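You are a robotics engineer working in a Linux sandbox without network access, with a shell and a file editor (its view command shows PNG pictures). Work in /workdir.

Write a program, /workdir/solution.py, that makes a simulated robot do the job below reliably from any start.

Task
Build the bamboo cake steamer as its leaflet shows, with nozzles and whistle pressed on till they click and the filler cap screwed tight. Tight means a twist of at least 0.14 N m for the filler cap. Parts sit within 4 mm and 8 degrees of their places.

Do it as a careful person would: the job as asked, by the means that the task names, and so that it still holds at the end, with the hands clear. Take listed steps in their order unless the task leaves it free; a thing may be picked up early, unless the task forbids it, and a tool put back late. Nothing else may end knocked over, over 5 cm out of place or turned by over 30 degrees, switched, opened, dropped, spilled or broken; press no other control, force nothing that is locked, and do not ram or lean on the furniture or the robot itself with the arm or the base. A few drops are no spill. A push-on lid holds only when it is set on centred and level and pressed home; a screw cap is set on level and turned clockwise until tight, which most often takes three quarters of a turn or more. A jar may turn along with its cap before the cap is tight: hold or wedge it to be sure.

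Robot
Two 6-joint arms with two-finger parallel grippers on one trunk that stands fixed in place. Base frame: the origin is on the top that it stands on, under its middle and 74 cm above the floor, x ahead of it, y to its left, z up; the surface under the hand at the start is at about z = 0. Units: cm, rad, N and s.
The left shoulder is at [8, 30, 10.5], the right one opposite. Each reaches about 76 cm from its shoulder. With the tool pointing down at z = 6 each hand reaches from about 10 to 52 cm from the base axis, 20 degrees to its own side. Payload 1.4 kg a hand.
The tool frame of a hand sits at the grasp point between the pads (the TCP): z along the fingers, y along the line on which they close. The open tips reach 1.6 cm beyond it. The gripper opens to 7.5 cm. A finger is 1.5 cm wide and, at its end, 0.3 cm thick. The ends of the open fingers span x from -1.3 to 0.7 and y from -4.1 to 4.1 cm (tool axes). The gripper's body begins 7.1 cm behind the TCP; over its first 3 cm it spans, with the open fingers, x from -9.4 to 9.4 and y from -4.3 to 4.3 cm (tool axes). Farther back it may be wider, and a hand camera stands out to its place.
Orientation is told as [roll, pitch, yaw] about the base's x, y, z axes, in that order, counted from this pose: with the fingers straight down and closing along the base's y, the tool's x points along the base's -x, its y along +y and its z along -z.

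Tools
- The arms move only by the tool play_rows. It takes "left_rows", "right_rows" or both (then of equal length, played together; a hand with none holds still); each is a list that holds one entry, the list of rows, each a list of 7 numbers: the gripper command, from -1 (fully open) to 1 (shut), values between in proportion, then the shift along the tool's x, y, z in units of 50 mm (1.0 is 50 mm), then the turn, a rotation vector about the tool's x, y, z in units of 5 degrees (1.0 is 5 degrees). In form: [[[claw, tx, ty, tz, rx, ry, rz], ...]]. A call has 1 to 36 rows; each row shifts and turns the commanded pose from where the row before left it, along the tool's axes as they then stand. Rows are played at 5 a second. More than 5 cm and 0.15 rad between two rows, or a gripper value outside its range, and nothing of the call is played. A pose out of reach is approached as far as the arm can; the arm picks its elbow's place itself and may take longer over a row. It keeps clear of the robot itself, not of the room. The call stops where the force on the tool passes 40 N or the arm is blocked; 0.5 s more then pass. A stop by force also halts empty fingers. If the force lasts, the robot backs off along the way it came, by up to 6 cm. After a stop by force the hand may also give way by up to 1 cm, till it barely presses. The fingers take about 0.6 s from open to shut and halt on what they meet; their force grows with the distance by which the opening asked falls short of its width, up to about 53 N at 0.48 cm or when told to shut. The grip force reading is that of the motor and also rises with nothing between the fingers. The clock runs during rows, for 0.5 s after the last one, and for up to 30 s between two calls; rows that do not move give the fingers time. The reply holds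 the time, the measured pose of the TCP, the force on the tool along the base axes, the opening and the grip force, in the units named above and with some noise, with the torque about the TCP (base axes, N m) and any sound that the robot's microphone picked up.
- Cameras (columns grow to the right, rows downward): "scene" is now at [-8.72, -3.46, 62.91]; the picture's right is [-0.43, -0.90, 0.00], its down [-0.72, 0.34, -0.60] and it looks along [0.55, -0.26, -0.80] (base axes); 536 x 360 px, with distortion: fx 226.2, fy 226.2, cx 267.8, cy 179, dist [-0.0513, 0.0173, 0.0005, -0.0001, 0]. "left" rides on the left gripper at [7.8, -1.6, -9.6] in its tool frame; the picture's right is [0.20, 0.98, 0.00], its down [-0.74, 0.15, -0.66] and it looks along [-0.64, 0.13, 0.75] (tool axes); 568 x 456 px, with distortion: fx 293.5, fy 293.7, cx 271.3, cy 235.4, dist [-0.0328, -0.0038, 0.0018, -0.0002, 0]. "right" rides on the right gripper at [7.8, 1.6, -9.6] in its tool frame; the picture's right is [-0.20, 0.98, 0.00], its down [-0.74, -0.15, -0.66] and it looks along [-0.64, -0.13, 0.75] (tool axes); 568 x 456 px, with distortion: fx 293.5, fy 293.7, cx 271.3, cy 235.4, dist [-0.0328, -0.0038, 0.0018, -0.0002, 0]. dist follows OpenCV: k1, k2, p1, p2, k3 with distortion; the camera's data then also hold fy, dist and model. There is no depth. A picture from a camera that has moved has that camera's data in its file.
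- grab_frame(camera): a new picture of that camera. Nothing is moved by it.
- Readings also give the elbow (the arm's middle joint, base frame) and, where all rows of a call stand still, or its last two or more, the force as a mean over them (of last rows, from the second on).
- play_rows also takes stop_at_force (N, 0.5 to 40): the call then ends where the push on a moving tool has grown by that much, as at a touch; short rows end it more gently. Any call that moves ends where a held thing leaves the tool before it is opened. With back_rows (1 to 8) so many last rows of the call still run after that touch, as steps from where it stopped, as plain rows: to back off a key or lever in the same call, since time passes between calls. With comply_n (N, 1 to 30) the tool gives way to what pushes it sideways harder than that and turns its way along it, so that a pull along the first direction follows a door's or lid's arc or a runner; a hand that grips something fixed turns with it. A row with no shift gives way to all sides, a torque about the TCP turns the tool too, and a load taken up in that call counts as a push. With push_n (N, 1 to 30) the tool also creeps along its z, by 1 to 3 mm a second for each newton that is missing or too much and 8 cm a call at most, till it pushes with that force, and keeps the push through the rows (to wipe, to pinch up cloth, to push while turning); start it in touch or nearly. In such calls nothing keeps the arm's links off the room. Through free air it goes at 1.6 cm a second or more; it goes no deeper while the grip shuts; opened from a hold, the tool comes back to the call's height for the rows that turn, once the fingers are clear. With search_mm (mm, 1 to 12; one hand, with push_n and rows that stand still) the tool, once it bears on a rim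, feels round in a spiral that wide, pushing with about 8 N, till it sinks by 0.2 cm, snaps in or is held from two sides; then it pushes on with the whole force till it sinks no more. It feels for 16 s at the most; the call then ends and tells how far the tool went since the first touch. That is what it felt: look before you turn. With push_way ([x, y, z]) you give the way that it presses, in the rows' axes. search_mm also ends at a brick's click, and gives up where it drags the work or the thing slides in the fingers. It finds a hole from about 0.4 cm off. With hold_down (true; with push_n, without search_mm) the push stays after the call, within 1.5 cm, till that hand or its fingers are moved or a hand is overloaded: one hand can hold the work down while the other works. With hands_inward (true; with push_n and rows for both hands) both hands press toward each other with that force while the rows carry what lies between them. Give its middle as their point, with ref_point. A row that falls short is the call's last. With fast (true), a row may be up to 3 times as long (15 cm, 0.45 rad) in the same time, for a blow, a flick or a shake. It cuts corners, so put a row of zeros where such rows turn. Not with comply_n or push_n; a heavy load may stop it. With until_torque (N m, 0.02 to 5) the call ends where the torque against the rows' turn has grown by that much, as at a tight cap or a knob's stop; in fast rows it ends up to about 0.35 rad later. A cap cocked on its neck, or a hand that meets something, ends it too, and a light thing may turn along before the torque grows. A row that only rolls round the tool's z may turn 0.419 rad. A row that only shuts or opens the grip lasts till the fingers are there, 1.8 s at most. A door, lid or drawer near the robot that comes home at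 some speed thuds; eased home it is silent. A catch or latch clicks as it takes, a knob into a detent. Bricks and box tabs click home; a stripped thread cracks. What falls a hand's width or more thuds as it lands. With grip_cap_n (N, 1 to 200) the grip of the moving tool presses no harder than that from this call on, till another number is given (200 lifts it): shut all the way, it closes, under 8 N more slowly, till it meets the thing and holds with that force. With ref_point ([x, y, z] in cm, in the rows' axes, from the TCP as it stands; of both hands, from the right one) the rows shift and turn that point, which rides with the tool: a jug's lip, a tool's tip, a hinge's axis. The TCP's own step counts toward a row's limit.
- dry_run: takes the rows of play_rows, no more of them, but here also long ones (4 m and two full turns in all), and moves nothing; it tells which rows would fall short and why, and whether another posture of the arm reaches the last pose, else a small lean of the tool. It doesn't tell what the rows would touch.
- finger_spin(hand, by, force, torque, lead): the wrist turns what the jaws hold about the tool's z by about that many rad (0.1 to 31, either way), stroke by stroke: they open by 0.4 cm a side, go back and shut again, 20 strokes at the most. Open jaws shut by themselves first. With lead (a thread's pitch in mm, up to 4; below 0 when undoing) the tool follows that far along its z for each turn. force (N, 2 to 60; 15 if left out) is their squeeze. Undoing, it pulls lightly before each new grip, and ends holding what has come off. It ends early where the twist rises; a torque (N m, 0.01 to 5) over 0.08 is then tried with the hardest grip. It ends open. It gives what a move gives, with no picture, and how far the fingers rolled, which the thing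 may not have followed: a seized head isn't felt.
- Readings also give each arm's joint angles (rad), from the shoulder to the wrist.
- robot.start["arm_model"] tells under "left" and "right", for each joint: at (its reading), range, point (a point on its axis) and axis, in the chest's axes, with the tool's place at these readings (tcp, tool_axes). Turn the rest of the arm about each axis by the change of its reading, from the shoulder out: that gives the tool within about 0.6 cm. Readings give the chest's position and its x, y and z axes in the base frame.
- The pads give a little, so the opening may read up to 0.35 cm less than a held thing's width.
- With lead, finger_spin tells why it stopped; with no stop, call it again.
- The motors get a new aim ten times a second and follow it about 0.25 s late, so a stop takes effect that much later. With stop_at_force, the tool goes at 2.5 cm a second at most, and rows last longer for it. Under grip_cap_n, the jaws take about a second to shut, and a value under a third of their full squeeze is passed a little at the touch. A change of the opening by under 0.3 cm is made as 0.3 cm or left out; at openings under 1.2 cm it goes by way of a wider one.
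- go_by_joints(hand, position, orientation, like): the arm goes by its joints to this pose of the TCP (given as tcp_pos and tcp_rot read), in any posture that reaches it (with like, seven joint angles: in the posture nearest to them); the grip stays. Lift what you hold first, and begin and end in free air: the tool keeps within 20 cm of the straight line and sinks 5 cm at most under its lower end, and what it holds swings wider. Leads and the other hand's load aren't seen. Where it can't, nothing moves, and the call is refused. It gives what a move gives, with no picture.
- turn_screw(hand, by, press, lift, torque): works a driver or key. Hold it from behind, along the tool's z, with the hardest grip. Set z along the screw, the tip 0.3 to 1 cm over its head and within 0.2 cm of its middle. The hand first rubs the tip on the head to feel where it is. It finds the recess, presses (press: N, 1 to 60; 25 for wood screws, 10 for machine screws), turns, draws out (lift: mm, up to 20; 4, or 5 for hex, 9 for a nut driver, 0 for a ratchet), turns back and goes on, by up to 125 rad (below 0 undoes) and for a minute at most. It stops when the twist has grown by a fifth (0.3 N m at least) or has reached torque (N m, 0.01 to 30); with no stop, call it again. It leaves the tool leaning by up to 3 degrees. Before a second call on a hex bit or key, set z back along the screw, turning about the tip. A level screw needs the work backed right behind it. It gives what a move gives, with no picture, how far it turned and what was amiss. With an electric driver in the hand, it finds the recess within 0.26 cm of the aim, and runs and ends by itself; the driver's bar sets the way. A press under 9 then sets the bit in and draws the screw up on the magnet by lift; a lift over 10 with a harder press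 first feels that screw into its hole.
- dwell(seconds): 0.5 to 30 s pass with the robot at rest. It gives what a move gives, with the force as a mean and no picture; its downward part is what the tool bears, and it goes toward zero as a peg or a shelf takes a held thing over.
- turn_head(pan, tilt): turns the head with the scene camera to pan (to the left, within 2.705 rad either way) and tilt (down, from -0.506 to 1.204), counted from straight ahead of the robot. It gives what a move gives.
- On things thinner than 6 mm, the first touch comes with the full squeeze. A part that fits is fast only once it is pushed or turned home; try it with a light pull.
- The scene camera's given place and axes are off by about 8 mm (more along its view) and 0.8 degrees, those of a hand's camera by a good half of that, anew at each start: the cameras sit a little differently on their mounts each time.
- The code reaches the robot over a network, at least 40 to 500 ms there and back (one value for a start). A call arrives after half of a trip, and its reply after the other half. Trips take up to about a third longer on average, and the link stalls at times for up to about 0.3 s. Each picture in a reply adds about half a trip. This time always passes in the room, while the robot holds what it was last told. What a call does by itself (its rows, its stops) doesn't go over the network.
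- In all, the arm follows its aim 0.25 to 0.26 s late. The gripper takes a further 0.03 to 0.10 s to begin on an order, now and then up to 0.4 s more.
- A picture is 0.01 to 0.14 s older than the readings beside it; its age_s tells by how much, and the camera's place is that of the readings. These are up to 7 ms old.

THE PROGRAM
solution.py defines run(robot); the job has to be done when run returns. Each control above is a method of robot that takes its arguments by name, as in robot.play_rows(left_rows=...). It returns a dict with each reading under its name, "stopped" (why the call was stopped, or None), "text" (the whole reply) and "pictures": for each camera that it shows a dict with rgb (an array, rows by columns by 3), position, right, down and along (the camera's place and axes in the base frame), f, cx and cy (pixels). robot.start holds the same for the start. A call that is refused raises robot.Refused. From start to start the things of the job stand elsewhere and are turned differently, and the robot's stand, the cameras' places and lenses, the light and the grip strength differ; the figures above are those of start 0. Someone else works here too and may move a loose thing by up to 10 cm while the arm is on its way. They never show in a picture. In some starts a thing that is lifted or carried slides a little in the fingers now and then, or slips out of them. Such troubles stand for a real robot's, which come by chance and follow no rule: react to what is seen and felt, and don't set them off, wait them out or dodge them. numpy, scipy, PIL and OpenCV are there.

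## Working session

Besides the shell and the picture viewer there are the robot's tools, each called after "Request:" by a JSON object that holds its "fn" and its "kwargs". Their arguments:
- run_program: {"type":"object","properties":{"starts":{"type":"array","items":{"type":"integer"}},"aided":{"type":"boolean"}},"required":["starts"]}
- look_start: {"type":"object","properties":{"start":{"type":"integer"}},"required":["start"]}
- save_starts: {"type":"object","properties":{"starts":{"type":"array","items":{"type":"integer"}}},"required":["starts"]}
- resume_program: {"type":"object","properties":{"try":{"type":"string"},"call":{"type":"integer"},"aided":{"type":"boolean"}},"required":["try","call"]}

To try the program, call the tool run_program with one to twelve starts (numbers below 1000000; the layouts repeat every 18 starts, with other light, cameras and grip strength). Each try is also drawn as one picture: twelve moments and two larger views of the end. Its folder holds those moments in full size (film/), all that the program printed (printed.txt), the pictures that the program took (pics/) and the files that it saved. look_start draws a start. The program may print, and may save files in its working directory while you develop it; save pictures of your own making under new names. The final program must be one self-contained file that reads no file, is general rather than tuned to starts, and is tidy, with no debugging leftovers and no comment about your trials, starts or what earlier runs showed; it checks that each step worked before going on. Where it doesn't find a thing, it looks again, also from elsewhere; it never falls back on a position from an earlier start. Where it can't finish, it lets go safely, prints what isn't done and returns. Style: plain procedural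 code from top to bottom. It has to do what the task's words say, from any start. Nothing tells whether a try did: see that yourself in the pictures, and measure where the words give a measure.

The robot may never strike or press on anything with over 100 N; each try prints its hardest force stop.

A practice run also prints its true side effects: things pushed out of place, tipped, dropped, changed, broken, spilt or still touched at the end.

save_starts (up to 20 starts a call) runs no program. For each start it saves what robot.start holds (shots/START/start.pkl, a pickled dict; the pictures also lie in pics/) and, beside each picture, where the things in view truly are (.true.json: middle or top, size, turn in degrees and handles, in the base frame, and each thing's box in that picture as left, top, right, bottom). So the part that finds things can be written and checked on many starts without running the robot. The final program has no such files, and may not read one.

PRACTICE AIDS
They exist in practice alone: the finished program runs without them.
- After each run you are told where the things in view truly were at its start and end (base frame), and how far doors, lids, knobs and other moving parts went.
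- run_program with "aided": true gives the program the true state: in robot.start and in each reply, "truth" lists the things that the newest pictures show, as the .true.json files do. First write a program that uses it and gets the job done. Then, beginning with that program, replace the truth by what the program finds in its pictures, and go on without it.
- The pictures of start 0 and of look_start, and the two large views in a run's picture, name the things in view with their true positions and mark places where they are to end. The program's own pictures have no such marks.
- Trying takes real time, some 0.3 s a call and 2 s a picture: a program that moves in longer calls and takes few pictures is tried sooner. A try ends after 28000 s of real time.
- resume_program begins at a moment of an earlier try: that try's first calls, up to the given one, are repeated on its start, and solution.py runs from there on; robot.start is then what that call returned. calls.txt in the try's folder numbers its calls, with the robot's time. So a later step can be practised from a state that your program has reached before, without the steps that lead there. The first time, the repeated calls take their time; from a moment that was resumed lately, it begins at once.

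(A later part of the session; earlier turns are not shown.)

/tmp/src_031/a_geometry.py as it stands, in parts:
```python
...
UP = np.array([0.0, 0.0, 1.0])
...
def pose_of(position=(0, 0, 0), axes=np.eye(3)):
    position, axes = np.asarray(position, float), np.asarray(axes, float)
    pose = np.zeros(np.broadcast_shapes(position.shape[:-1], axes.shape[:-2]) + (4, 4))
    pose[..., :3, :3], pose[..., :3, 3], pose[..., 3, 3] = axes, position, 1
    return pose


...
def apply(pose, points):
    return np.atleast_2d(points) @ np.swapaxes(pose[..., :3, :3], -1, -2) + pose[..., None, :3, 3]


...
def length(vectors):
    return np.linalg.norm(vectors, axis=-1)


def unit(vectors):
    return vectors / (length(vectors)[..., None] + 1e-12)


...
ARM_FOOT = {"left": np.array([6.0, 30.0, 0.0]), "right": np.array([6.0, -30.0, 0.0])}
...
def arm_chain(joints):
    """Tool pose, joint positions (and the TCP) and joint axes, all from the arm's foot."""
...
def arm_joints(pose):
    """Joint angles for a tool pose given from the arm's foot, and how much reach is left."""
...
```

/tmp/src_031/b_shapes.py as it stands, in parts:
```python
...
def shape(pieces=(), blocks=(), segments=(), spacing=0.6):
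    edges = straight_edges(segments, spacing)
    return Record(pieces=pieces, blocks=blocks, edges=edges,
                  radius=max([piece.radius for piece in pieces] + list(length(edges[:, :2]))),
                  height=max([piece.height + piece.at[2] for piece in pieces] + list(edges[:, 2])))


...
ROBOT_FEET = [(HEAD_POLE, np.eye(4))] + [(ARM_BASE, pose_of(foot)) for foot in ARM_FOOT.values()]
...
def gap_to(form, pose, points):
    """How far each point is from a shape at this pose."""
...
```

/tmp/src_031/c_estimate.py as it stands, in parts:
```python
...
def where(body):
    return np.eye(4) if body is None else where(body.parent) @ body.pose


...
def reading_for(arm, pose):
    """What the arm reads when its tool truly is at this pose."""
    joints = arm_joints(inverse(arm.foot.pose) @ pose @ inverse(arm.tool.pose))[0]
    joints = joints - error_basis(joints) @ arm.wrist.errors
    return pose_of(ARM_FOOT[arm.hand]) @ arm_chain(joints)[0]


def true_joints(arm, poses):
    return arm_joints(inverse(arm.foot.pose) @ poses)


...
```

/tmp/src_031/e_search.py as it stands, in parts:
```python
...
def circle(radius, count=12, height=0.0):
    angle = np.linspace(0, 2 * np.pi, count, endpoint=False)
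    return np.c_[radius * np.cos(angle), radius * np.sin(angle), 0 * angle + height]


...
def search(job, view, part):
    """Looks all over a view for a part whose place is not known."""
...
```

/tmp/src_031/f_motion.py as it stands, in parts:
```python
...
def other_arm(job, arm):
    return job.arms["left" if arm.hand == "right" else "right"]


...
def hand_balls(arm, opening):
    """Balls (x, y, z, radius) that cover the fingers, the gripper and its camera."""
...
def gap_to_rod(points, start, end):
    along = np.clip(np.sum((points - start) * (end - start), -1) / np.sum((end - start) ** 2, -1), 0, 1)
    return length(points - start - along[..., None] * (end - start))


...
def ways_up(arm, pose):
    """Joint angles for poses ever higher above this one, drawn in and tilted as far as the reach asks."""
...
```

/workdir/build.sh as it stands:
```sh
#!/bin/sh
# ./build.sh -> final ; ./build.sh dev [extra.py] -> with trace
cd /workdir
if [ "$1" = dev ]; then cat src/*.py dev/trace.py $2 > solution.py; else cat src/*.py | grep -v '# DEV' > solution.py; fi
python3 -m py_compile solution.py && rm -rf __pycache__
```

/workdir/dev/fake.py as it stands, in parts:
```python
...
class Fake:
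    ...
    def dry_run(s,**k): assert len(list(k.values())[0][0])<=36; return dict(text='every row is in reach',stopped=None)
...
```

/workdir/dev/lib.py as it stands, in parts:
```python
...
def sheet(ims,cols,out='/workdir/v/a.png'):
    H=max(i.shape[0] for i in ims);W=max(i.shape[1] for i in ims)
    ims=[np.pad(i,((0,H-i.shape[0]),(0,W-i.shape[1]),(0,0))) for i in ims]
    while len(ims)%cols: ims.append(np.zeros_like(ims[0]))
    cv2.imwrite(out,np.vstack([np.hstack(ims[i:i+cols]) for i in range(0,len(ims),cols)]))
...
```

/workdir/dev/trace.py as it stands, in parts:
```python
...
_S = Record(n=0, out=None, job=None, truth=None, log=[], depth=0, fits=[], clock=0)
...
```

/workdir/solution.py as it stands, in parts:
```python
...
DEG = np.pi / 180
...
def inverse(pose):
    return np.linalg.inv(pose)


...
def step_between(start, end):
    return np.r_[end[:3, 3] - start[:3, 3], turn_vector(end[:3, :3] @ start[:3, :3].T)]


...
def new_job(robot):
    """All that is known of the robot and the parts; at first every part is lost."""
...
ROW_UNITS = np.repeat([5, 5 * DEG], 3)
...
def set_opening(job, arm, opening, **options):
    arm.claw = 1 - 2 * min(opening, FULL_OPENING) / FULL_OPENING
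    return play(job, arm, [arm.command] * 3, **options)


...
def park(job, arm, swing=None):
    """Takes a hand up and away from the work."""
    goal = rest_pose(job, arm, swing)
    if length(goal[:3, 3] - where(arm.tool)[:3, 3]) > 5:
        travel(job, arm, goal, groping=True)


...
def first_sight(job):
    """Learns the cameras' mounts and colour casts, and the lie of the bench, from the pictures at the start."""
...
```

```bash
cd /workdir/dev && sed -n 95,107p ../src/b_shapes.py; grep -n "def reading_for" -B14 -A12 ../src/c_estimate.py; cat > t40.py <<'E'
exec(open('lib.py').read())
import re, collections
for run,hand in (('034_start3','right'),('034_start6','left')):
    M=pickle.load(open(f'/workdir/runs/{run}/map.pkl','rb'))
    job=pickle.load(open(f'/workdir/runs/{run}/ck_0.pkl','rb')); arm=job.arms[hand]
    job.parts=[]
    P=np.array([p for p,t in M]); bad=np.array(['no clear posture' in t for p,t in M]); short=np.array(['fall short' in t for p,t in M])
    print(hand,bad.sum(),short.sum())
    job.floor.right=-200
    balls=hand_balls(arm,4.1)
    pts=apply(P,balls[:,:3])
    gb=np.min([gap_to(f,p,pts) for f,p in ROBOT_FEET],0)-balls[:,3]
    g=gb.min(-1)
    _, links, directions = arm_chain(true_joints(arm, P)[0]); links=apply(arm.foot.pose,links)
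    own=(gap_to_rod(pts, links[..., 1:2, :], links[..., 2:3, :]) - 5.5-balls[:,3]).min(-1)
    g2=np.minimum(g,own)
    for lo in np.arange(-4,7,.5):
        m=(g2>=lo)&(g2<lo+.5)
        print('%.1f'%lo,m.sum(),bad[m].sum())
E
python3 t40.py
```

```text
    "stopper": shape([turned([(0, 0), (1.1, 0), (1.1, 1.05), (2.1, 1.07), (0.74, 1.59), (0.74, 2.88), (0, 3.1)])]),
}

# The leans, in degrees, at which each small part may come to lie when it falls over.
FALLEN_LEANS = {"cap": [86, 180], "whistle": [90], "nozzle": [99], "rod": [84], "cup": [60, 90, 180], "tube": [90],
                "stopper": [47, 127]}

ARM_BASE = Record(pieces=[turned([(0, 0), (5, 0), (5, 15), (0, 15)])], blocks=[box((-4.5, 4.5), (-11, 11), (0, 1))])
HEAD_POLE = Record(
    pieces=[turned([(0, 0), (5.5, 0), (5.5, 6), (0, 6)]), turned([(0, 0), (3.5, 0), (3.5, 11.5), (0, 11.5)])],
    blocks=[block([(x - 0.36 * (z - 11), y, z) for x, y, z in itertools.product((-2.2, 2.2), (-2.2, 2.2), (11, 60))])])
ROBOT_FEET = [(HEAD_POLE, np.eye(4))] + [(ARM_BASE, pose_of(foot)) for foot in ARM_FOOT.values()]

113-
114-
115-def take_reading(job, arm, reading):
116-    """Moves an arm to a new reading; its play is forgotten the more, the farther it went."""
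117-    joints = arm_joints(pose_of(-ARM_FOOT[arm.hand]) @ reading)[0]
118-    kept = np.exp(-length(joints - arm.joints) / 0.5)
119-    arm.reading, arm.joints = reading, joints
120-    arm.tool.pose = nudged(np.eye(4), kept * step_between(np.eye(4), arm.tool.pose))
121-    job.covariance[arm.tool.slot, :] *= kept
122-    job.covariance[:, arm.tool.slot] *= kept
123-    add_doubt(job, arm.tool, PLAY * np.sqrt(1 - kept**2))
124-    set_wrist(arm)
125-
126-
127:def reading_for(arm, pose):
128-    """What the arm reads when its tool truly is at this pose."""
129-    joints = arm_joints(inverse(arm.foot.pose) @ pose @ inverse(arm.tool.pose))[0]
130-    joints = joints - error_basis(joints) @ arm.wrist.errors
131-    return pose_of(ARM_FOOT[arm.hand]) @ arm_chain(joints)[0]
132-
133-
134-def true_joints(arm, poses):
135-    return arm_joints(inverse(arm.foot.pose) @ poses)
136-
137-
138-def tool_reading(reply, hand):
139-    axes = Rotation.from_euler("xyz", reply[hand + "_tcp_rot"]).as_matrix() @ FINGERS_DOWN
right 500 511
-4.0 33 33
-3.5 55 55
-3.0 47 45
-2.5 48 45
-2.0 65 54
-1.5 36 25
-1.0 54 31
-0.5 49 32
0.0 43 19
0.5 40 21
1.0 60 17
1.5 37 6
2.0 37 7
2.5 33 3
3.0 36 0
3.5 27 1
4.0 36 0
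4.5 20 0
5.0 14 0
5.5 11 0
6.0 9 0
6.5 1 0
left 469 477
-4.0 2 2
-3.5 2 2
-3.0 9 9
-2.5 12 12
-2.0 19 18
-1.5 22 21
-1.0 65 57
-0.5 63 48
0.0 67 52
0.5 69 56
1.0 71 55
1.5 75 49
2.0 75 32
2.5 89 27
3.0 64 13
3.5 63 6
4.0 36 2
4.5 30 1
5.0 26 0
5.5 8 0
6.0 8 0
6.5 5 0
```

```bash
cd /workdir/dev && cat > t41.py <<'E'
exec(open('lib.py').read())
import re
out={}
for run,hand in (('034_start3','right'),('034_start6','left')):
    M=pickle.load(open(f'/workdir/runs/{run}/map.pkl','rb'))
    job=pickle.load(open(f'/workdir/runs/{run}/ck_0.pkl','rb')); arm=job.arms[hand]
    oth=other_arm(job,arm); print(hand,arm.joints,oth.joints,job.floor.right)
    rec=[]
    for pose,t in M:
        q = true_joints(arm, pose)[0]; up = ways_up(arm, pose)[3]
        joints = np.vstack([np.linspace(arm.joints, up, 10)[1:], np.linspace(up, q, 5)[1:]])
        poses=[reading_for(arm, p) for p in arm.foot.pose @ arm_chain(joints)[0]]
        m=re.search(r'short: row ([\d, ]+)\(row (\d+): (.*?); short by ([\d.]+) cm and ([\d.]+)',t)
        if 'fall short' in t and not m: print(t); continue
        rows=[int(x) for x in m[1].replace(',',' ').split()] if m else []
        why=m[3] if m else ''
        if m and 'meet' not in why: continue
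        first=rows[0] if rows else 99
        for i in range(8,14):
            if i<first: rec.append((poses[i-1],0,'',0))
            elif i==first: rec.append((poses[i-1],1,why,float(m[4])))
            elif i==13 and 'no clear posture' in t: rec.append((poses[i-1],1,'later',0))
    out[hand]=(rec,oth.joints)
    import collections; print(collections.Counter(r[2] for r in rec))
pickle.dump(out,open('/tmp/selfc.pkl','wb'))
E
python3 t41.py
```

```text
right [ 0.   -0.01 -0.26 -0.34 -0.   -0.  ] [ 2.01  0.33 -0.67 -0.27  0.    0.  ] -49.0
Counter({'': 4016, "the arm would meet the robot's body": 504, 'later': 377})
left [-0.7   0.   -0.27 -0.34 -0.    0.  ] [-0.   -0.   -0.27 -0.34  0.   -0.  ] -48.0
Counter({'': 4104, 'later': 345, "the arm would meet the robot's body": 266, 'the arm would meet the other arm': 211})
```

```bash
cd /workdir/dev && cat > t42.py <<'E'
exec(open('lib.py').read())
from scipy.optimize import minimize
D=pickle.load(open('/tmp/selfc.pkl','rb'))
job=pickle.load(open('/workdir/runs/034_start3/ck_0.pkl','rb'))
S=[]
for hand,(rec,oj) in D.items():
    P=np.array([r[0] for r in rec]); y=np.array([r[1] for r in rec]); why=np.array([r[2] for r in rec])
    keep=(P[:,2,3]<16)|(y==1); P,y,why=P[keep],y[keep],why[keep]
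    q=arm_joints(pose_of(-ARM_FOOT[hand])@P)[0]
    _,L,Dr=arm_chain(q); L=L+ARM_FOOT[hand]
    if hand=='right': RL,RD=L,Dr
    else:
        _,RL,RD=arm_chain(np.tile(oj,(len(P),1))); RL=RL+ARM_FOOT['right']
    S.append(Record(hand=hand,P=P,y=y,why=why,q=q,L=L,D=Dr,RL=RL,RD=RD,balls=hand_balls(job.arms[hand],4.1)))
    print(hand,len(P),y.sum())
pickle.dump(S,open('/tmp/S.pkl','wb'))
# per ball: the smallest distance to the base axis / upper arm seen among free poses, by height
for s in S:
    pts=np.concatenate([apply(s.P,s.balls[:,:3]),s.L[:,3:5]],1)[s.y==0]; RL=s.RL[s.y==0]
    r=length((pts-ARM_FOOT['right'])[...,:2]); z=pts[...,2]
    up=gap_to_rod(pts,RL[:,1:2],RL[:,2:3]); rp=length(pts[...,:2])
    print(s.hand)
    for i in list(range(8))+list(range(16,pts.shape[1])):
        f=lambda a:' '.join('%4.1f'%a[(z[:,i]>lo)&(z[:,i]<=hi),i].min(initial=99) for lo,hi in((-9,2),(2,4),(4,6),(6,8),(8,11),(11,14),(14,18),(18,40)))
        print(i,s.balls[i] if i<len(s.balls) else '', '| base',f(r),'| up %.1f'%up[:,i].min(),'| pole',f(rp))
E
python3 t42.py
```

```text
right 4227 881
left 4294 822
right
0 [ 0.2  -2.15  1.1   0.45] | base  6.9  6.9  7.6  7.8  7.8  8.6  9.2 99.0 | up 5.9 | pole 13.9 10.7 10.5 10.6 10.2  9.9 10.7 99.0
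1 [-0.6  -2.15  0.6   0.45] | base  7.3  7.7  8.3  8.6  8.5  9.1  9.6 99.0 | up 6.5 | pole 14.5 11.0 10.9 10.5 10.2 10.2  9.9 99.0
2 [ 0.2  -2.25 -0.6   0.55] | base  8.5  7.3  8.0  8.3  7.8  7.5  8.4 99.0 | up 5.6 | pole 25.7 11.8 10.6 10.5 10.7 11.3 10.5 99.0
3 [-2.   -2.15 -1.    0.55] | base  8.5  9.5  9.9 10.3  9.6  9.2  8.2 11.7 | up 7.8 | pole 18.2 13.5 11.6 10.0 10.2 10.3  9.9 14.1
4 [ 0.   -2.75 -2.8   0.8 ] | base 99.0  7.7  7.8  8.5  8.0  6.8  7.0  7.6 | up 5.6 | pole 99.0 24.8 12.5 10.3 10.0 10.5 10.9 10.4
5 [-3.8  -2.25 -3.    0.7 ] | base 10.4 11.4 10.9 11.3 10.5  9.6  7.2  9.5 | up 7.6 | pole 26.3 12.3 12.2 11.8  9.0  9.6  9.6  9.4
6 [-0.3  -3.35 -5.2   1.3 ] | base 99.0 99.0  8.6  8.3  9.0  7.2  5.6  5.4 | up 6.0 | pole 99.0 99.0 23.9 12.8  9.9  8.8  9.7 10.1
7 [-5.5  -2.65 -5.5   1.2 ] | base 99.0 12.6 10.4 10.8 10.6  9.7  6.2  6.1 | up 8.1 | pole 99.0 27.9 10.6 11.5  8.4  8.3  8.5  8.9
16 [-0.3 -3.  -8.   1.8] | base 99.0 99.0 99.0  9.9  8.0  7.5  4.3  4.4 | up 6.3 | pole 99.0 99.0 99.0 22.2 12.2 10.2  8.6 10.9
17 [-0.3  0.  -8.   1.8] | base 99.0 99.0 99.0 11.9  9.7  8.8  6.0  4.3 | up 7.4 | pole 99.0 99.0 99.0 20.4 14.1 12.5 11.1 11.7
18 [-0.3  3.  -8.   1.8] | base 99.0 99.0 99.0  9.1  7.8  8.6  5.0  4.6 | up 6.4 | pole 99.0 99.0 99.0 19.0 11.4 10.0  9.1  8.9
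19 [-4.  -3.  -8.   1.8] | base 99.0 99.0 12.7 12.5 10.0 10.0  8.1  4.0 | up 8.4 | pole 99.0 99.0 28.3 15.8 10.4  8.0  9.1  9.6
20 [-4.   0.  -8.   1.8] | base 99.0 99.0 14.3 13.8 12.7 11.4 10.3  6.4 | up 10.1 | pole 99.0 99.0 25.3 13.7 11.0  9.2  7.7  9.9
21 [-4.   3.  -8.   1.8] | base 99.0 99.0 15.8 11.0 10.1  8.9  7.8  5.9 | up 8.2 | pole 99.0 99.0 22.4 11.9 10.1  8.8  6.9  8.1
22 [-7.8 -3.  -8.   1.8] | base 99.0 15.5 13.8  9.7  9.7 10.2  6.5  5.4 | up 7.8 | pole 99.0 27.1 21.6  9.3  7.6  7.1  6.5  6.3
23 [-7.8  0.  -8.   1.8] | base 99.0 16.8 15.1 12.7 12.6 13.0  9.0  7.9 | up 10.3 | pole 99.0 25.1 19.5  7.9  5.8  7.5  4.4  6.1
24 [-7.8  3.  -8.   1.8] | base 99.0 17.6 12.1 12.6 10.2 10.2  7.8  6.2 | up 8.3 | pole 99.0 23.2 17.8  6.6  5.3  7.2  3.8  5.8
25 [ -4.4   0.  -12.    4. ] | base 99.0 99.0 99.0 19.2 15.1 11.8  9.8  4.3 | up 9.0 | pole 99.0 99.0 99.0 37.3 23.0  9.5  7.4  6.2
26 [ -4.4   0.  -16.6   4.5] | base 99.0 99.0 99.0 99.0 99.0 19.0  7.8  1.9 | up 9.1 | pole 99.0 99.0 99.0 99.0 99.0 23.1  8.3  5.0
27 [  4.     0.81 -13.     1.5 ] | base 99.0 99.0 99.0  9.0  7.9  7.9  5.1  1.1 | up 6.2 | pole 99.0 99.0 99.0 23.1 10.8  9.6  9.5  9.4
28 [  8.53   1.76 -10.4    2.2 ] | base 10.6  8.4  8.9  8.6  8.1  5.7  3.0  0.5 | up 4.6 | pole 30.8 10.7  9.6  7.8  7.5  7.6  7.8  7.3
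29  | base 99.0 99.0 99.0 99.0 99.0 99.0 26.5  0.2 | up 11.5 | pole 99.0 99.0 99.0 99.0 99.0 99.0 31.0  3.2
30  | base 99.0 99.0 99.0 99.0 99.0 19.0  7.8  1.9 | up 9.1 | pole 99.0 99.0 99.0 99.0 99.0 23.1  8.3  5.0
left
0 [ 0.2  -2.15  1.1   0.45] | base  9.3  9.3  8.2  7.3  7.1  6.1  6.5 99.0 | up 5.7 | pole 10.2 10.3 10.1  9.5  8.9  8.8  8.6 99.0
1 [-0.6  -2.15  0.6   0.45] | base 10.2  9.3  8.7  7.2  6.9  6.0  6.3 99.0 | up 5.6 | pole 10.0 10.2 10.1  9.9  8.6  9.1  8.3 99.0
2 [ 0.2  -2.25 -0.6   0.55] | base 10.2 10.1  9.6  8.3  7.9  7.2  7.5 99.0 | up 6.7 | pole 10.1 10.3 10.1 10.1  9.7  9.2  8.3 99.0
3 [-2.   -2.15 -1.    0.55] | base 12.2 11.9  9.5  9.1  7.1  7.1  6.1 10.1 | up 5.9 | pole 22.5  9.7  9.8 10.5  9.2  8.4  7.8 15.8
4 [ 0.   -2.75 -2.8   0.8 ] | base 99.0 11.4 10.8  9.9  8.3  7.8  7.6 10.3 | up 7.0 | pole 99.0  9.9  9.4  9.5  9.4  9.1  7.6  9.7
5 [-3.8  -2.25 -3.    0.7 ] | base 14.7 14.7 11.5  9.4  9.1  6.8  6.2  6.5 | up 6.2 | pole 24.4 18.4  9.4  9.0  9.0  8.6  7.7  7.0
6 [-0.3  -3.35 -5.2   1.3 ] | base 99.0 99.0 11.8 11.5  9.1  8.1  7.3  8.1 | up 6.7 | pole 99.0 99.0  9.2  7.9  8.2  8.4  7.6  6.8
7 [-5.5  -2.65 -5.5   1.2 ] | base 99.0 17.4 17.4 12.5  9.1  8.5  6.6  6.6 | up 6.9 | pole 99.0 25.0 16.8 10.0  7.6  7.5  6.7  6.3
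16 [-0.3 -3.  -8.   1.8] | base 99.0 99.0 11.9 12.1 11.2  9.8  8.7  8.5 | up 7.6 | pole 99.0 99.0 25.7  9.2  6.5  6.9  6.9  5.4
17 [-0.3  0.  -8.   1.8] | base 99.0 99.0 14.8 14.9 13.6 12.6 11.0 10.7 | up 10.4 | pole 99.0 99.0 24.9 12.2  9.2  9.5  9.5  6.3
18 [-0.3  3.  -8.   1.8] | base 99.0 99.0 17.8 14.4 12.4  9.6  8.7  7.9 | up 7.5 | pole 99.0 99.0 24.1 13.5  8.0  8.2  6.5  6.4
19 [-4.  -3.  -8.   1.8] | base 99.0 99.0 17.4 17.2 12.0  9.9  8.9  7.9 | up 7.0 | pole 99.0 99.0 25.3 20.1  7.5  7.4  7.2  6.3
20 [-4.   0.  -8.   1.8] | base 99.0 99.0 18.0 17.1 14.3 11.4  9.5  9.8 | up 9.0 | pole 99.0 99.0 22.4 17.4 10.3 10.1  8.7  8.2
21 [-4.   3.  -8.   1.8] | base 99.0 99.0 19.0 17.5 12.1 10.1  8.3  7.8 | up 7.9 | pole 99.0 99.0 19.4 11.1  9.5  9.1  7.7  6.5
22 [-7.8 -3.  -8.   1.8] | base 99.0 20.6 20.6 15.6 10.3  7.2  6.8  5.9 | up 6.5 | pole 99.0 25.9 21.5 17.8  6.9  5.2  6.1  5.3
23 [-7.8  0.  -8.   1.8] | base 99.0 21.1 20.5 18.2 10.8  7.9  7.3  6.5 | up 6.0 | pole 99.0 23.0 15.0 15.4  9.9  9.5  7.5  7.2
24 [-7.8  3.  -8.   1.8] | base 99.0 22.0 20.9 20.9  9.7  8.5  7.9  6.7 | up 6.2 | pole 99.0 20.2 12.3 12.0 11.6 10.9 10.0  7.9
25 [ -4.4   0.  -12.    4. ] | base 99.0 99.0 99.0 99.0 19.3 14.5 11.6 11.5 | up 10.5 | pole 99.0 99.0 99.0 99.0 21.7 12.2  8.8  5.6
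26 [ -4.4   0.  -16.6   4.5] | base 99.0 99.0 99.0 99.0 99.0 18.9 14.4 11.6 | up 10.4 | pole 99.0 99.0 99.0 99.0 99.0 21.5  8.6  3.1
27 [  4.   -0.8 -13.    1.5] | base 99.0 99.0 14.1 13.8 13.3 10.4 10.1  8.8 | up 9.3 | pole 99.0 99.0  8.0  8.3  6.8  6.0  3.9  2.4
28 [  8.52  -1.73 -10.38   2.2 ] | base 13.2 13.0 12.8  9.5  9.4  6.5  6.1  6.6 | up 5.4 | pole  8.1  7.5  6.8  5.3  5.2  2.4  2.5  1.2
29  | base 99.0 99.0 99.0 99.0 99.0 99.0 99.0 12.6 | up 12.5 | pole 99.0 99.0 99.0 99.0 99.0 99.0 99.0  1.0
30  | base 99.0 99.0 99.0 99.0 99.0 18.9 14.4 11.6 | up 10.4 | pole 99.0 99.0 99.0 99.0 99.0 21.5  8.6  3.1
```

```bash
cd /workdir/dev && cat > t43.py <<'E'
exec(open('lib.py').read())
S=pickle.load(open('/tmp/S.pkl','rb'))
ims=[]
for s in S:
  for lo,hi in ((-9,2.5),(2.5,4),(4,6),(6,9)):
    im=np.full((600,400,3),255,np.uint8); px=lambda p:(int((p[0]+8)*11),int((5-p[1])*11))
    for gx in range(-5,30,5): cv2.line(im,px((gx,9)),px((gx,-60)),(225,)*3); cv2.putText(im,str(gx),px((gx,3)),0,.4,(0,0,0))
    for gy in range(-45,5,5): cv2.line(im,px((-9,gy)),px((40,gy)),(225,)*3); cv2.putText(im,str(gy),px((-8,gy)),0,.4,(0,0,0))
    cv2.circle(im,px((6,-30)),55,(0,0,0)); cv2.circle(im,px((0,0)),60,(0,0,0))
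    pts=apply(s.P,s.balls[:16,:3])[s.y==0].reshape(-1,3); cam=apply(s.P,s.balls[28:29,:3])[s.y==0].reshape(-1,3)
    for A,c in ((pts,(0,160,0)),(cam,(255,0,0))):
        for p in A[(A[:,2]>lo)&(A[:,2]<=hi)]: cv2.circle(im,px(p),2,c,-1)
    cv2.putText(im,f'{s.hand} z {lo}..{hi}',(100,590),0,.6,(0,0,200)); ims.append(im)
sheet(ims,4)
E
python3 t43.py
```

```text
(no output)
```

View /workdir/v/a.png

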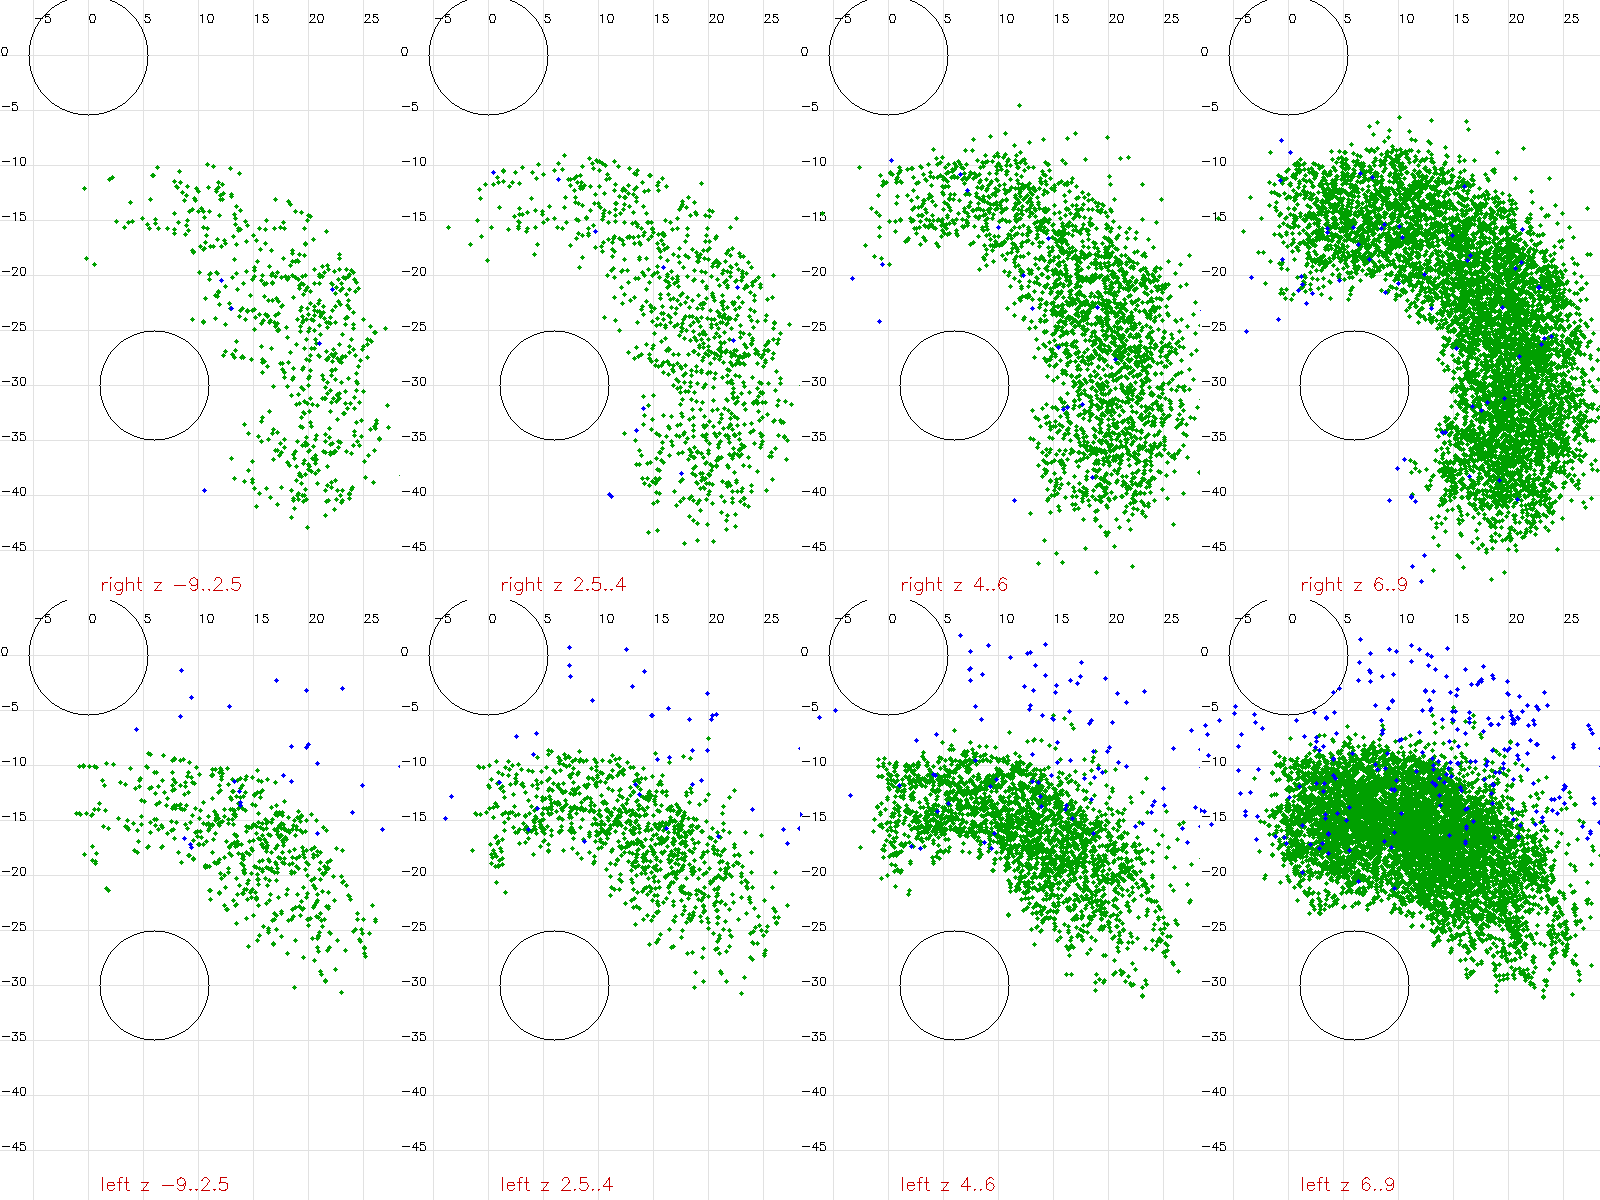

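```bash
cd /workdir/dev && cat > t44.py <<'E'
exec(open('lib.py').read())
from scipy.optimize import minimize
S=pickle.load(open('/tmp/S.pkl','rb'))
def sdbox(p,lo,hi):
    d=np.maximum(lo-p,p-hi); return length(np.maximum(d,0))+np.minimum(d.max(-1),0)
names=dict(px0=2,px1=10,py=-20,pz=4,pm=1.5,R=5,Rm=1.,H=12,U=4.5,OU=4.5,OR=6,pole=4,
  tx=0,ty=2.2,tz=1,tr=1, mx=0,my=2.8,mz=-2.8,mr=1.3, bx=-.3,by=3.3,bz=-6,br=1.8, kx=-6,ky=2.6,kz=-6,kr=1.5, cx=8.5,cy=1.7,cz=-10.4,cr=1.5, wr=4,sr=1.5, mo=3,moR=4,uo=2,u0=5)
keys=list(names); x0=np.array([names[k] for k in keys],float)
for s in S:
    pts=apply(s.P,s.balls[:,:3]); near=np.minimum(length((pts-ARM_FOOT['right'])[...,:2]).min(-1)-12,sdbox(pts,np.array([1,-41,0]),np.array([11,-19,2])).min(-1)-8)<0
    near|=s.y==1
    for k in 'P y why q L D RL RD'.split(): setattr(s,k,getattr(s,k)[near])
    print(len(s.y))
def gaps(x,s):
    v=Record(**dict(zip(keys,x))); sg=1 if s.hand=='right' else -1
    B=np.array([(getattr(v,n+'x'),side*getattr(v,n+'y'),getattr(v,n+'z'),getattr(v,n+'r')) for n in 'tmbk' for side in(-1,1)]+[(v.cx,sg*v.cy,v.cz,v.cr),(4,sg*.8,-13,v.sr),(-4.4,0,-12,v.wr)])
    p=apply(s.P,B[:,:3]); F=ARM_FOOT['right']
    plate=sdbox(p,np.array([v.px0,-60-v.py,-9]),np.array([v.px1,v.py,v.pz]))-v.pm
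    col=gap_to_rod(p,F,F+UP*v.H)-(v.R+v.Rm if sg>0 else v.OR)
    ax=s.RD[:,1:2]; a,b=s.RL[:,1:2],s.RL[:,2:3]
    mot=gap_to_rod(p,a-v.mo*ax,a+v.mo*ax)-v.moR
    a=a+unit(b-a)*v.u0
    up=np.minimum(*[gap_to_rod(p,a+d*v.uo*ax,b+d*v.uo*ax) for d in(-1,1)])-(v.U if sg>0 else v.OU)
    return np.array([plate,col,mot,up])-B[:,3]
def loss(x,T):
    L=0
    for s in S:
        g=gaps(x,s).min((0,2)); L+=np.sum(np.log1p(np.logaddexp(0,np.where(s.y,g,-g)/T)))
    return L+.3*np.sum((x-x0)**2)
x=x0.copy()
for T in(.6,.3,.15):
    x=minimize(loss,x,args=(T,),method='L-BFGS-B',options=dict(maxiter=30,eps=1e-3)).x
    print(T,{k:round(a,1) for k,a in zip(keys,x.tolist())})
    for s in S:
        G=gaps(x,s); g=G.min((0,2)); print(s.hand,'wrong',((g<0)!=s.y).sum(),'free but g<-.5',((g<-.5)&(s.y==0)).sum(),'hit but g>.5',((g>.5)&(s.y==1)).sum(),flush=True)
for s in S:
    G=gaps(x,s)[:,s.y==1]; i=np.moveaxis(G,0,1).reshape(G.shape[1],-1).argmin(1); print(np.bincount(i,minlength=44).reshape(4,11))
E
time python3 t44.py
```

```text
3605
3028
0.6 {'px0': 3.3, 'px1': 7.5, 'py': -21.0, 'pz': 3.8, 'pm': 3.3, 'R': 5.3, 'Rm': 1.3, 'H': 10.5, 'U': 2.9, 'OU': 3.6, 'OR': 5.6, 'pole': 4.0, 'tx': -0.1, 'ty': 3.3, 'tz': 0.3, 'tr': 0.3, 'mx': -1.3, 'my': 3.4, 'mz': -2.8, 'mr': 1.5, 'bx': -1.3, 'by': 4.4, 'bz': -6.5, 'br': 1.8, 'kx': -6.9, 'ky': 3.6, 'kz': -7.5, 'kr': 2.7, 'cx': 9.0, 'cy': 1.9, 'cz': -10.1, 'cr': 0.3, 'wr': 4.2, 'sr': 1.3, 'mo': 2.2, 'moR': 4.2, 'uo': 0.6, 'u0': 5.0}
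right wrong 191 free but g<-.5 9 hit but g>.5 55
left wrong 246 free but g<-.5 3 hit but g>.5 134
0.3 {'px0': 3.3, 'px1': 7.8, 'py': -20.9, 'pz': 3.8, 'pm': 2.8, 'R': 5.4, 'Rm': 1.4, 'H': 10.2, 'U': 3.5, 'OU': 3.8, 'OR': 5.6, 'pole': 4.0, 'tx': -0.2, 'ty': 3.4, 'tz': 0.5, 'tr': 0.6, 'mx': -1.0, 'my': 3.5, 'mz': -2.7, 'mr': 1.7, 'bx': -0.9, 'by': 4.8, 'bz': -5.8, 'br': 1.5, 'kx': -6.9, 'ky': 3.8, 'kz': -7.1, 'kr': 2.7, 'cx': 9.1, 'cy': 1.8, 'cz': -10.2, 'cr': 0.5, 'wr': 4.2, 'sr': 1.2, 'mo': 2.0, 'moR': 4.2, 'uo': 0.4, 'u0': 4.9}
right wrong 152 free but g<-.5 11 hit but g>.5 26
left wrong 223 free but g<-.5 6 hit but g>.5 109
0.15 {'px0': 3.2, 'px1': 8.0, 'py': -20.7, 'pz': 3.9, 'pm': 2.6, 'R': 5.3, 'Rm': 1.3, 'H': 10.1, 'U': 3.8, 'OU': 3.8, 'OR': 5.6, 'pole': 4.0, 'tx': -0.3, 'ty': 3.4, 'tz': 0.6, 'tr': 0.6, 'mx': -0.7, 'my': 3.4, 'mz': -2.3, 'mr': 1.7, 'bx': -0.7, 'by': 5.1, 'bz': -5.7, 'br': 1.1, 'kx': -6.9, 'ky': 3.9, 'kz': -6.9, 'kr': 2.7, 'cx': 9.0, 'cy': 1.7, 'cz': -10.8, 'cr': 0.8, 'wr': 4.5, 'sr': 1.2, 'mo': 1.7, 'moR': 4.3, 'uo': 0.4, 'u0': 4.7}
right wrong 142 free but g<-.5 9 hit but g>.5 24
left wrong 204 free but g<-.5 6 hit but g>.5 108
[[ 50  76  11  24   1   2  10  12  12   0   0]
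 [  0   1  27  19  90  75  71  57 121  20   5]
 [  0   0   6  12  30  19   9   4  30   7   5]
 [  0   0   0   0   0   0   0   0  75   0   0]]
[[186 155  77  46   2   2   7  21  18   0   0]
 [  2   8   0   0   3   3   2   6   0   0   0]
 [  9   6   9   9  24   5  40  34   1   0   0]
 [  1   0   0   1  18   2  73  51   0   0   1]]
real	2m36.606s
user	2m42.396s
sys	0m2.439s
```

```bash
cd /workdir && cat > dev/x6.py <<'E'
# maps self-collision refusals near the right arm's base by dry runs, at two openings
def run(robot):
    import re, os
    _S.out = open('out.txt', 'w')
    job = new_job(robot); first_sight(job)
    for arm in job.arms.values(): park(job, arm, arm.joints[0] if arm.hand == "left" else min(arm.joints[0], 0))
    hand = 'right' if int(os.getcwd().split('start')[-1]) == 3 else 'left'
    park(job, job.arms['right']); park(job, job.arms['left'], None if hand == 'right' else -40 * DEG)
    arm = job.arms[hand]; out = []
    M = _pk.load(open('/workdir/runs/034_start%d/map.pkl' % (3 if hand == 'right' else 6), 'rb'))
    set_opening(job, arm, 3.0)
    for pose, old in M:
        q = true_joints(arm, pose)[0]; up = ways_up(arm, pose)[3]
        joints = np.vstack([np.linspace(arm.joints, up, 10)[1:], np.linspace(up, q, 5)[1:]])
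        poses = [arm.command] + [reading_for(arm, p) for p in arm.foot.pose @ arm_chain(joints)[0]]
        rows = [[0.2, *map(float, step_between(np.eye(4), inverse(s) @ e) / ROW_UNITS)] for s, e in zip(poses, poses[1:])]
        try: t = robot.dry_run(**{hand + '_rows': [rows]})['text']
        except robot.Refused: continue
        out.append((pose, t))
    _pk.dump(out, open('map.pkl', 'wb')); job.robot = None; job.overviews = []; _pk.dump(job, open('ck_0.pkl', 'wb'))
    print(sum('fall short' in t for _, t in out), sum('fall short' in t for _, t in M))
E
./build.sh dev dev/x6.py
```

```text
(no output)
```

Request:
{"fn": "run_program", "kwargs": {"starts": [3,6], "aided": true}}

```text
start 3: the program ran to its end; ended at 85 s after 907 calls; force stops 0; side effects: none; picture: runs/035_start3/film.png
truly, at the start (base frame, cm): steamer boiler middle [31.7, 12.3, 4.0], turned 92.0 degrees; steam deck middle [24.5, 44.4, 2.6], turned -94.0 degrees; sieve cup middle [32.3, -9.2, 2.0], turned -90.0 degrees; bamboo tube middle [40.3, 54.1, 3.5], turned -94.0 degrees; tube stopper middle [40.3, -9.2, 2.0], turned -90.0 degrees; sieve cup middle [32.3, -16.4, 2.0], turned -90.0 degrees; bamboo tube middle [39.7, 46.9, 3.5], turned -94.0 degrees; tube stopper middle [40.3, -16.4, 2.0], turned -90.0 degrees; sieve cup middle [32.3, -23.6, 2.0], turned -90.0 degrees; bamboo tube middle [39.2, 39.7, 3.5], turned -94.0 degrees; tube stopper middle [40.3, -23.6, 2.0], turned -90.0 degrees; sieve cup middle [32.3, -30.8, 2.0], turned -90.0 degrees; bamboo tube middle [45.1, 10.2, 3.1], turned -165.0 degrees; tube stopper middle [40.3, -30.8, 2.0], turned -90.0 degrees; push rod middle [48.1, -28.0, 4.5], turned -90.0 degrees; steam nozzle middle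 [18.9, -6.1, 1.6], turned 72.0 degrees
truly, at the end (base frame, cm): steamer boiler middle [31.7, 12.3, 4.0], turned 92.0 degrees; steam deck middle [24.5, 44.4, 2.6], turned -94.0 degrees; sieve cup middle [32.3, -9.2, 2.0], turned -90.0 degrees; bamboo tube middle [40.3, 54.1, 3.5], turned -94.0 degrees; tube stopper middle [40.3, -9.2, 2.0], turned -90.0 degrees; sieve cup middle [32.3, -16.4, 2.0], turned -90.0 degrees; bamboo tube middle [39.7, 46.9, 3.5], turned -94.0 degrees; tube stopper middle [40.3, -16.4, 2.0], turned -90.0 degrees; sieve cup middle [32.3, -23.6, 2.0], turned -90.0 degrees; bamboo tube middle [39.2, 39.7, 3.5], turned -94.0 degrees; tube stopper middle [40.3, -23.6, 2.0], turned -90.0 degrees; sieve cup middle [32.3, -30.8, 2.0], turned -90.0 degrees; bamboo tube middle [45.1, 10.2, 3.1], turned -165.0 degrees; tube stopper middle [40.3, -30.8, 2.0], turned -90.0 degrees; push rod middle [48.1, -28.0, 4.5], turned -90.0 degrees; steam nozzle middle [18.9, -6.1, 1.6], turned 72.0 degrees
418 511

start 6: the program ran to its end; ended at 451 s after 907 calls; force stops 0; side effects: none; picture: runs/035_start6/film.png
truly, at the start (base frame, cm): steamer boiler middle [27.4, 11.1, 4.0], turned 152.0 degrees; steam deck middle [24.3, 46.9, 2.6], turned -92.0 degrees; sieve cup middle [32.4, -12.6, 2.0], turned 136.0 degrees; bamboo tube middle [39.7, 57.1, 3.5], turned -92.0 degrees; tube stopper middle [40.3, -9.2, 2.0], turned -90.0 degrees; sieve cup middle [10.1, -13.9, 1.6], turned -10.0 degrees; bamboo tube middle [39.5, 49.9, 3.5], turned -92.0 degrees; tube stopper middle [40.3, -16.4, 2.0], turned -90.0 degrees; sieve cup middle [17.4, -12.9, 1.6], turned -168.0 degrees; bamboo tube middle [39.2, 42.7, 3.5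], turned -92.0 degrees; tube stopper middle [40.3, -23.6, 2.0], turned -90.0 degrees; sieve cup middle [32.3, -30.8, 2.0], turned -90.0 degrees; bamboo tube middle [48.0, 24.5, 3.1], turned -38.0 degrees; tube stopper middle [40.3, -30.8, 2.0], turned -90.0 degrees; push rod middle [48.1, -28.0, 4.5], turned -90.0 degrees; steam nozzle middle [30.7, -22.2, 2.0], turned 92.0 degrees
truly, at the end (base frame, cm): steamer boiler middle [27.4, 11.1, 4.0], turned 152.0 degrees; steam deck middle [24.3, 46.9, 2.6], turned -92.0 degrees; sieve cup middle [32.4, -12.6, 2.0], turned 136.0 degrees; bamboo tube middle [39.7, 57.1, 3.5], turned -92.0 degrees; tube stopper middle [40.3, -9.2, 2.0], turned -90.0 degrees; sieve cup middle [10.1, -13.9, 1.6], turned -10.0 degrees; bamboo tube middle [39.5, 49.9, 3.5], turned -92.0 degrees; tube stopper middle [40.3, -16.4, 2.0], turned -90.0 degrees; sieve cup middle [17.4, -12.9, 1.6], turned -168.0 degrees; bamboo tube middle [39.2, 42.7, 3.5], turned -92.0 degrees; tube stopper middle [40.3, -23.6, 2.0], turned -90.0 degrees; sieve cup middle [32.3, -30.8, 2.0], turned -90.0 degrees; bamboo tube middle [48.0, 24.5, 3.1], turned -38.0 degrees; tube stopper middle [40.3, -30.8, 2.0], turned -90.0 degrees; push rod middle [48.1, -28.0, 4.5], turned -90.0 degrees; steam nozzle middle [30.7, -22.2, 2.0], turned 92.0 degrees
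382 477
```

```bash
cd /workdir && ./build.sh && cd dev && cat > t41.py <<'E'
exec(open('lib.py').read())
import re
S=[]
for run,hand,op in (('034_start3','right',7.5),('034_start6','left',7.5),('035_start3','right',3.),('035_start6','left',3.)):
    M=pickle.load(open(f'/workdir/runs/{run}/map.pkl','rb'))
    job=pickle.load(open(f'/workdir/runs/{run}/ck_0.pkl','rb')); arm=job.arms[hand]
    oth=other_arm(job,arm)
    rec=[]
    for pose,t in M:
        q = true_joints(arm, pose)[0]; up = ways_up(arm, pose)[3]
        joints = np.vstack([np.linspace(arm.joints, up, 10)[1:], np.linspace(up, q, 5)[1:]])
        poses=[reading_for(arm, p) for p in arm.foot.pose @ arm_chain(joints)[0]]
        m=re.search(r'short: row ([\d, ]+)\(row (\d+): (.*?); short by ([\d.]+) cm and ([\d.]+)',t)
        rows=[int(x) for x in m[1].replace(',',' ').split()] if m else []
        why=m[3] if m else ''
        if m and 'meet' not in why: continue
        first=rows[0] if rows else 99
        if first<10: continue
        for i in range(10,14):
            if i<first: rec.append((poses[i-1],0,''))
            elif i==first: rec.append((poses[i-1],1,why))
            elif i==13 and 'no clear posture' in t: rec.append((poses[i-1],1,'later'))
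    P=np.array([r[0] for r in rec]); y=np.array([r[1] for r in rec]); why=np.array([r[2] for r in rec])
    q=arm_joints(pose_of(-ARM_FOOT[hand])@P)[0]
    _,L,Dr=arm_chain(q); L=L+ARM_FOOT[hand]
    if hand=='right': RL,RD=L,Dr
    else:
        _,RL,RD=arm_chain(np.tile(oth.joints,(len(P),1))); RL=RL+ARM_FOOT['right']
    S.append(Record(hand=hand,op=op,P=P,y=y,why=why,q=q,L=L,D=Dr,RL=RL,RD=RD,balls=hand_balls(arm,op))); print(hand,op,len(y),y.sum())
pickle.dump(S,open('/tmp/S.pkl','wb'))
E
python3 t41.py; cat > t44.py <<'E'
exec(open('lib.py').read())
from scipy.optimize import minimize
S=pickle.load(open('/tmp/S.pkl','rb'))
def sdbox(p,lo,hi):
    d=np.maximum(lo-p,p-hi); return length(np.maximum(d,0))+np.minimum(d.max(-1),0)
names=dict(px=3,py=10,pz=4,pm=2.5,R=6.5,H=10,U=4.5,OU=4.5,OR=6,cam=-1,body=0.5,base=0.5,wr=0)
keys=list(names); x0=np.array([names[k] for k in keys],float)
for s in S: s.p=apply(s.P,s.balls[:,:3]); s.up=gap_to_rod(s.p,s.RL[:,1:2],s.RL[:,2:3])
def gaps(x,s):
    v=Record(**dict(zip(keys,x))); sg=1 if s.hand=='right' else -1
    r=s.balls[:,3].copy(); r[28]+=v.cam; r[16:25]+=v.body; r[[4,5,6,7,12,13,14,15]]+=v.base; r[25:28]+=v.wr
    p=s.p; F=ARM_FOOT['right']
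    plate=sdbox(p-F,np.array([-v.px,-v.py,-9]),np.array([v.px,v.py,v.pz]))-v.pm
    col=gap_to_rod(p,F,F+UP*v.H)-(v.R if sg>0 else v.OR)
    up=s.up-(v.U if sg>0 else v.OU)
    return np.array([plate,col,up])-r
def loss(x,T,w):
    L=0
    for s in S:
        g=gaps(x,s).min((0,2)); L+=np.sum(np.log1p(np.logaddexp(0,np.where(s.y,g,-g)/T)))
    return L+.3*np.sum((x-x0)**2)+w*np.sum(x[-4:]**2)
for w in(0,1e4):
  x=x0.copy()
  for T in(.5,.25):
    x=minimize(loss,x,args=(T,w),method='L-BFGS-B',options=dict(maxiter=30,eps=1e-3)).x
  print(T,{k:round(a,1) for k,a in zip(keys,x.tolist())})
  for s in S:
        G=gaps(x,s); g=G.min((0,2)); print(s.hand,s.op,'wrong',((g<0)!=s.y).sum(),'free but g<-.5',((g<-.5)&(s.y==0)).sum(),'hit but g>.5',((g>.5)&(s.y==1)).sum(),'>1',((g>1)&(s.y==1)).sum(),flush=True)
E
time python3 t44.py
```

```text
right 7.5 3057 756
left 7.5 3039 633
right 3.0 3248 620
left 3.0 3179 524
0.25 {'px': 1.8, 'py': 9.1, 'pz': 3.7, 'pm': 2.5, 'R': 6.0, 'H': 10.3, 'U': 3.5, 'OU': 4.3, 'OR': 6.2, 'cam': -0.9, 'body': 0.5, 'base': 0.4, 'wr': -0.2}
right 7.5 wrong 188 free but g<-.5 12 hit but g>.5 48 >1 22
left 7.5 wrong 180 free but g<-.5 9 hit but g>.5 72 >1 43
right 3.0 wrong 133 free but g<-.5 25 hit but g>.5 20 >1 13
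left 3.0 wrong 158 free but g<-.5 8 hit but g>.5 70 >1 56
0.25 {'px': 2.0, 'py': 9.4, 'pz': 3.9, 'pm': 2.2, 'R': 6.3, 'H': 9.8, 'U': 2.6, 'OU': 4.6, 'OR': 6.4, 'cam': -0.0, 'body': 0.0, 'base': 0.0, 'wr': -0.0}
right 7.5 wrong 212 free but g<-.5 24 hit but g>.5 62 >1 33
left 7.5 wrong 202 free but g<-.5 23 hit but g>.5 75 >1 48
right 3.0 wrong 151 free but g<-.5 28 hit but g>.5 26 >1 12
left 3.0 wrong 188 free but g<-.5 25 hit but g>.5 74 >1 60
real	3m19.954s
user	2m58.306s
sys	0m32.493s
```

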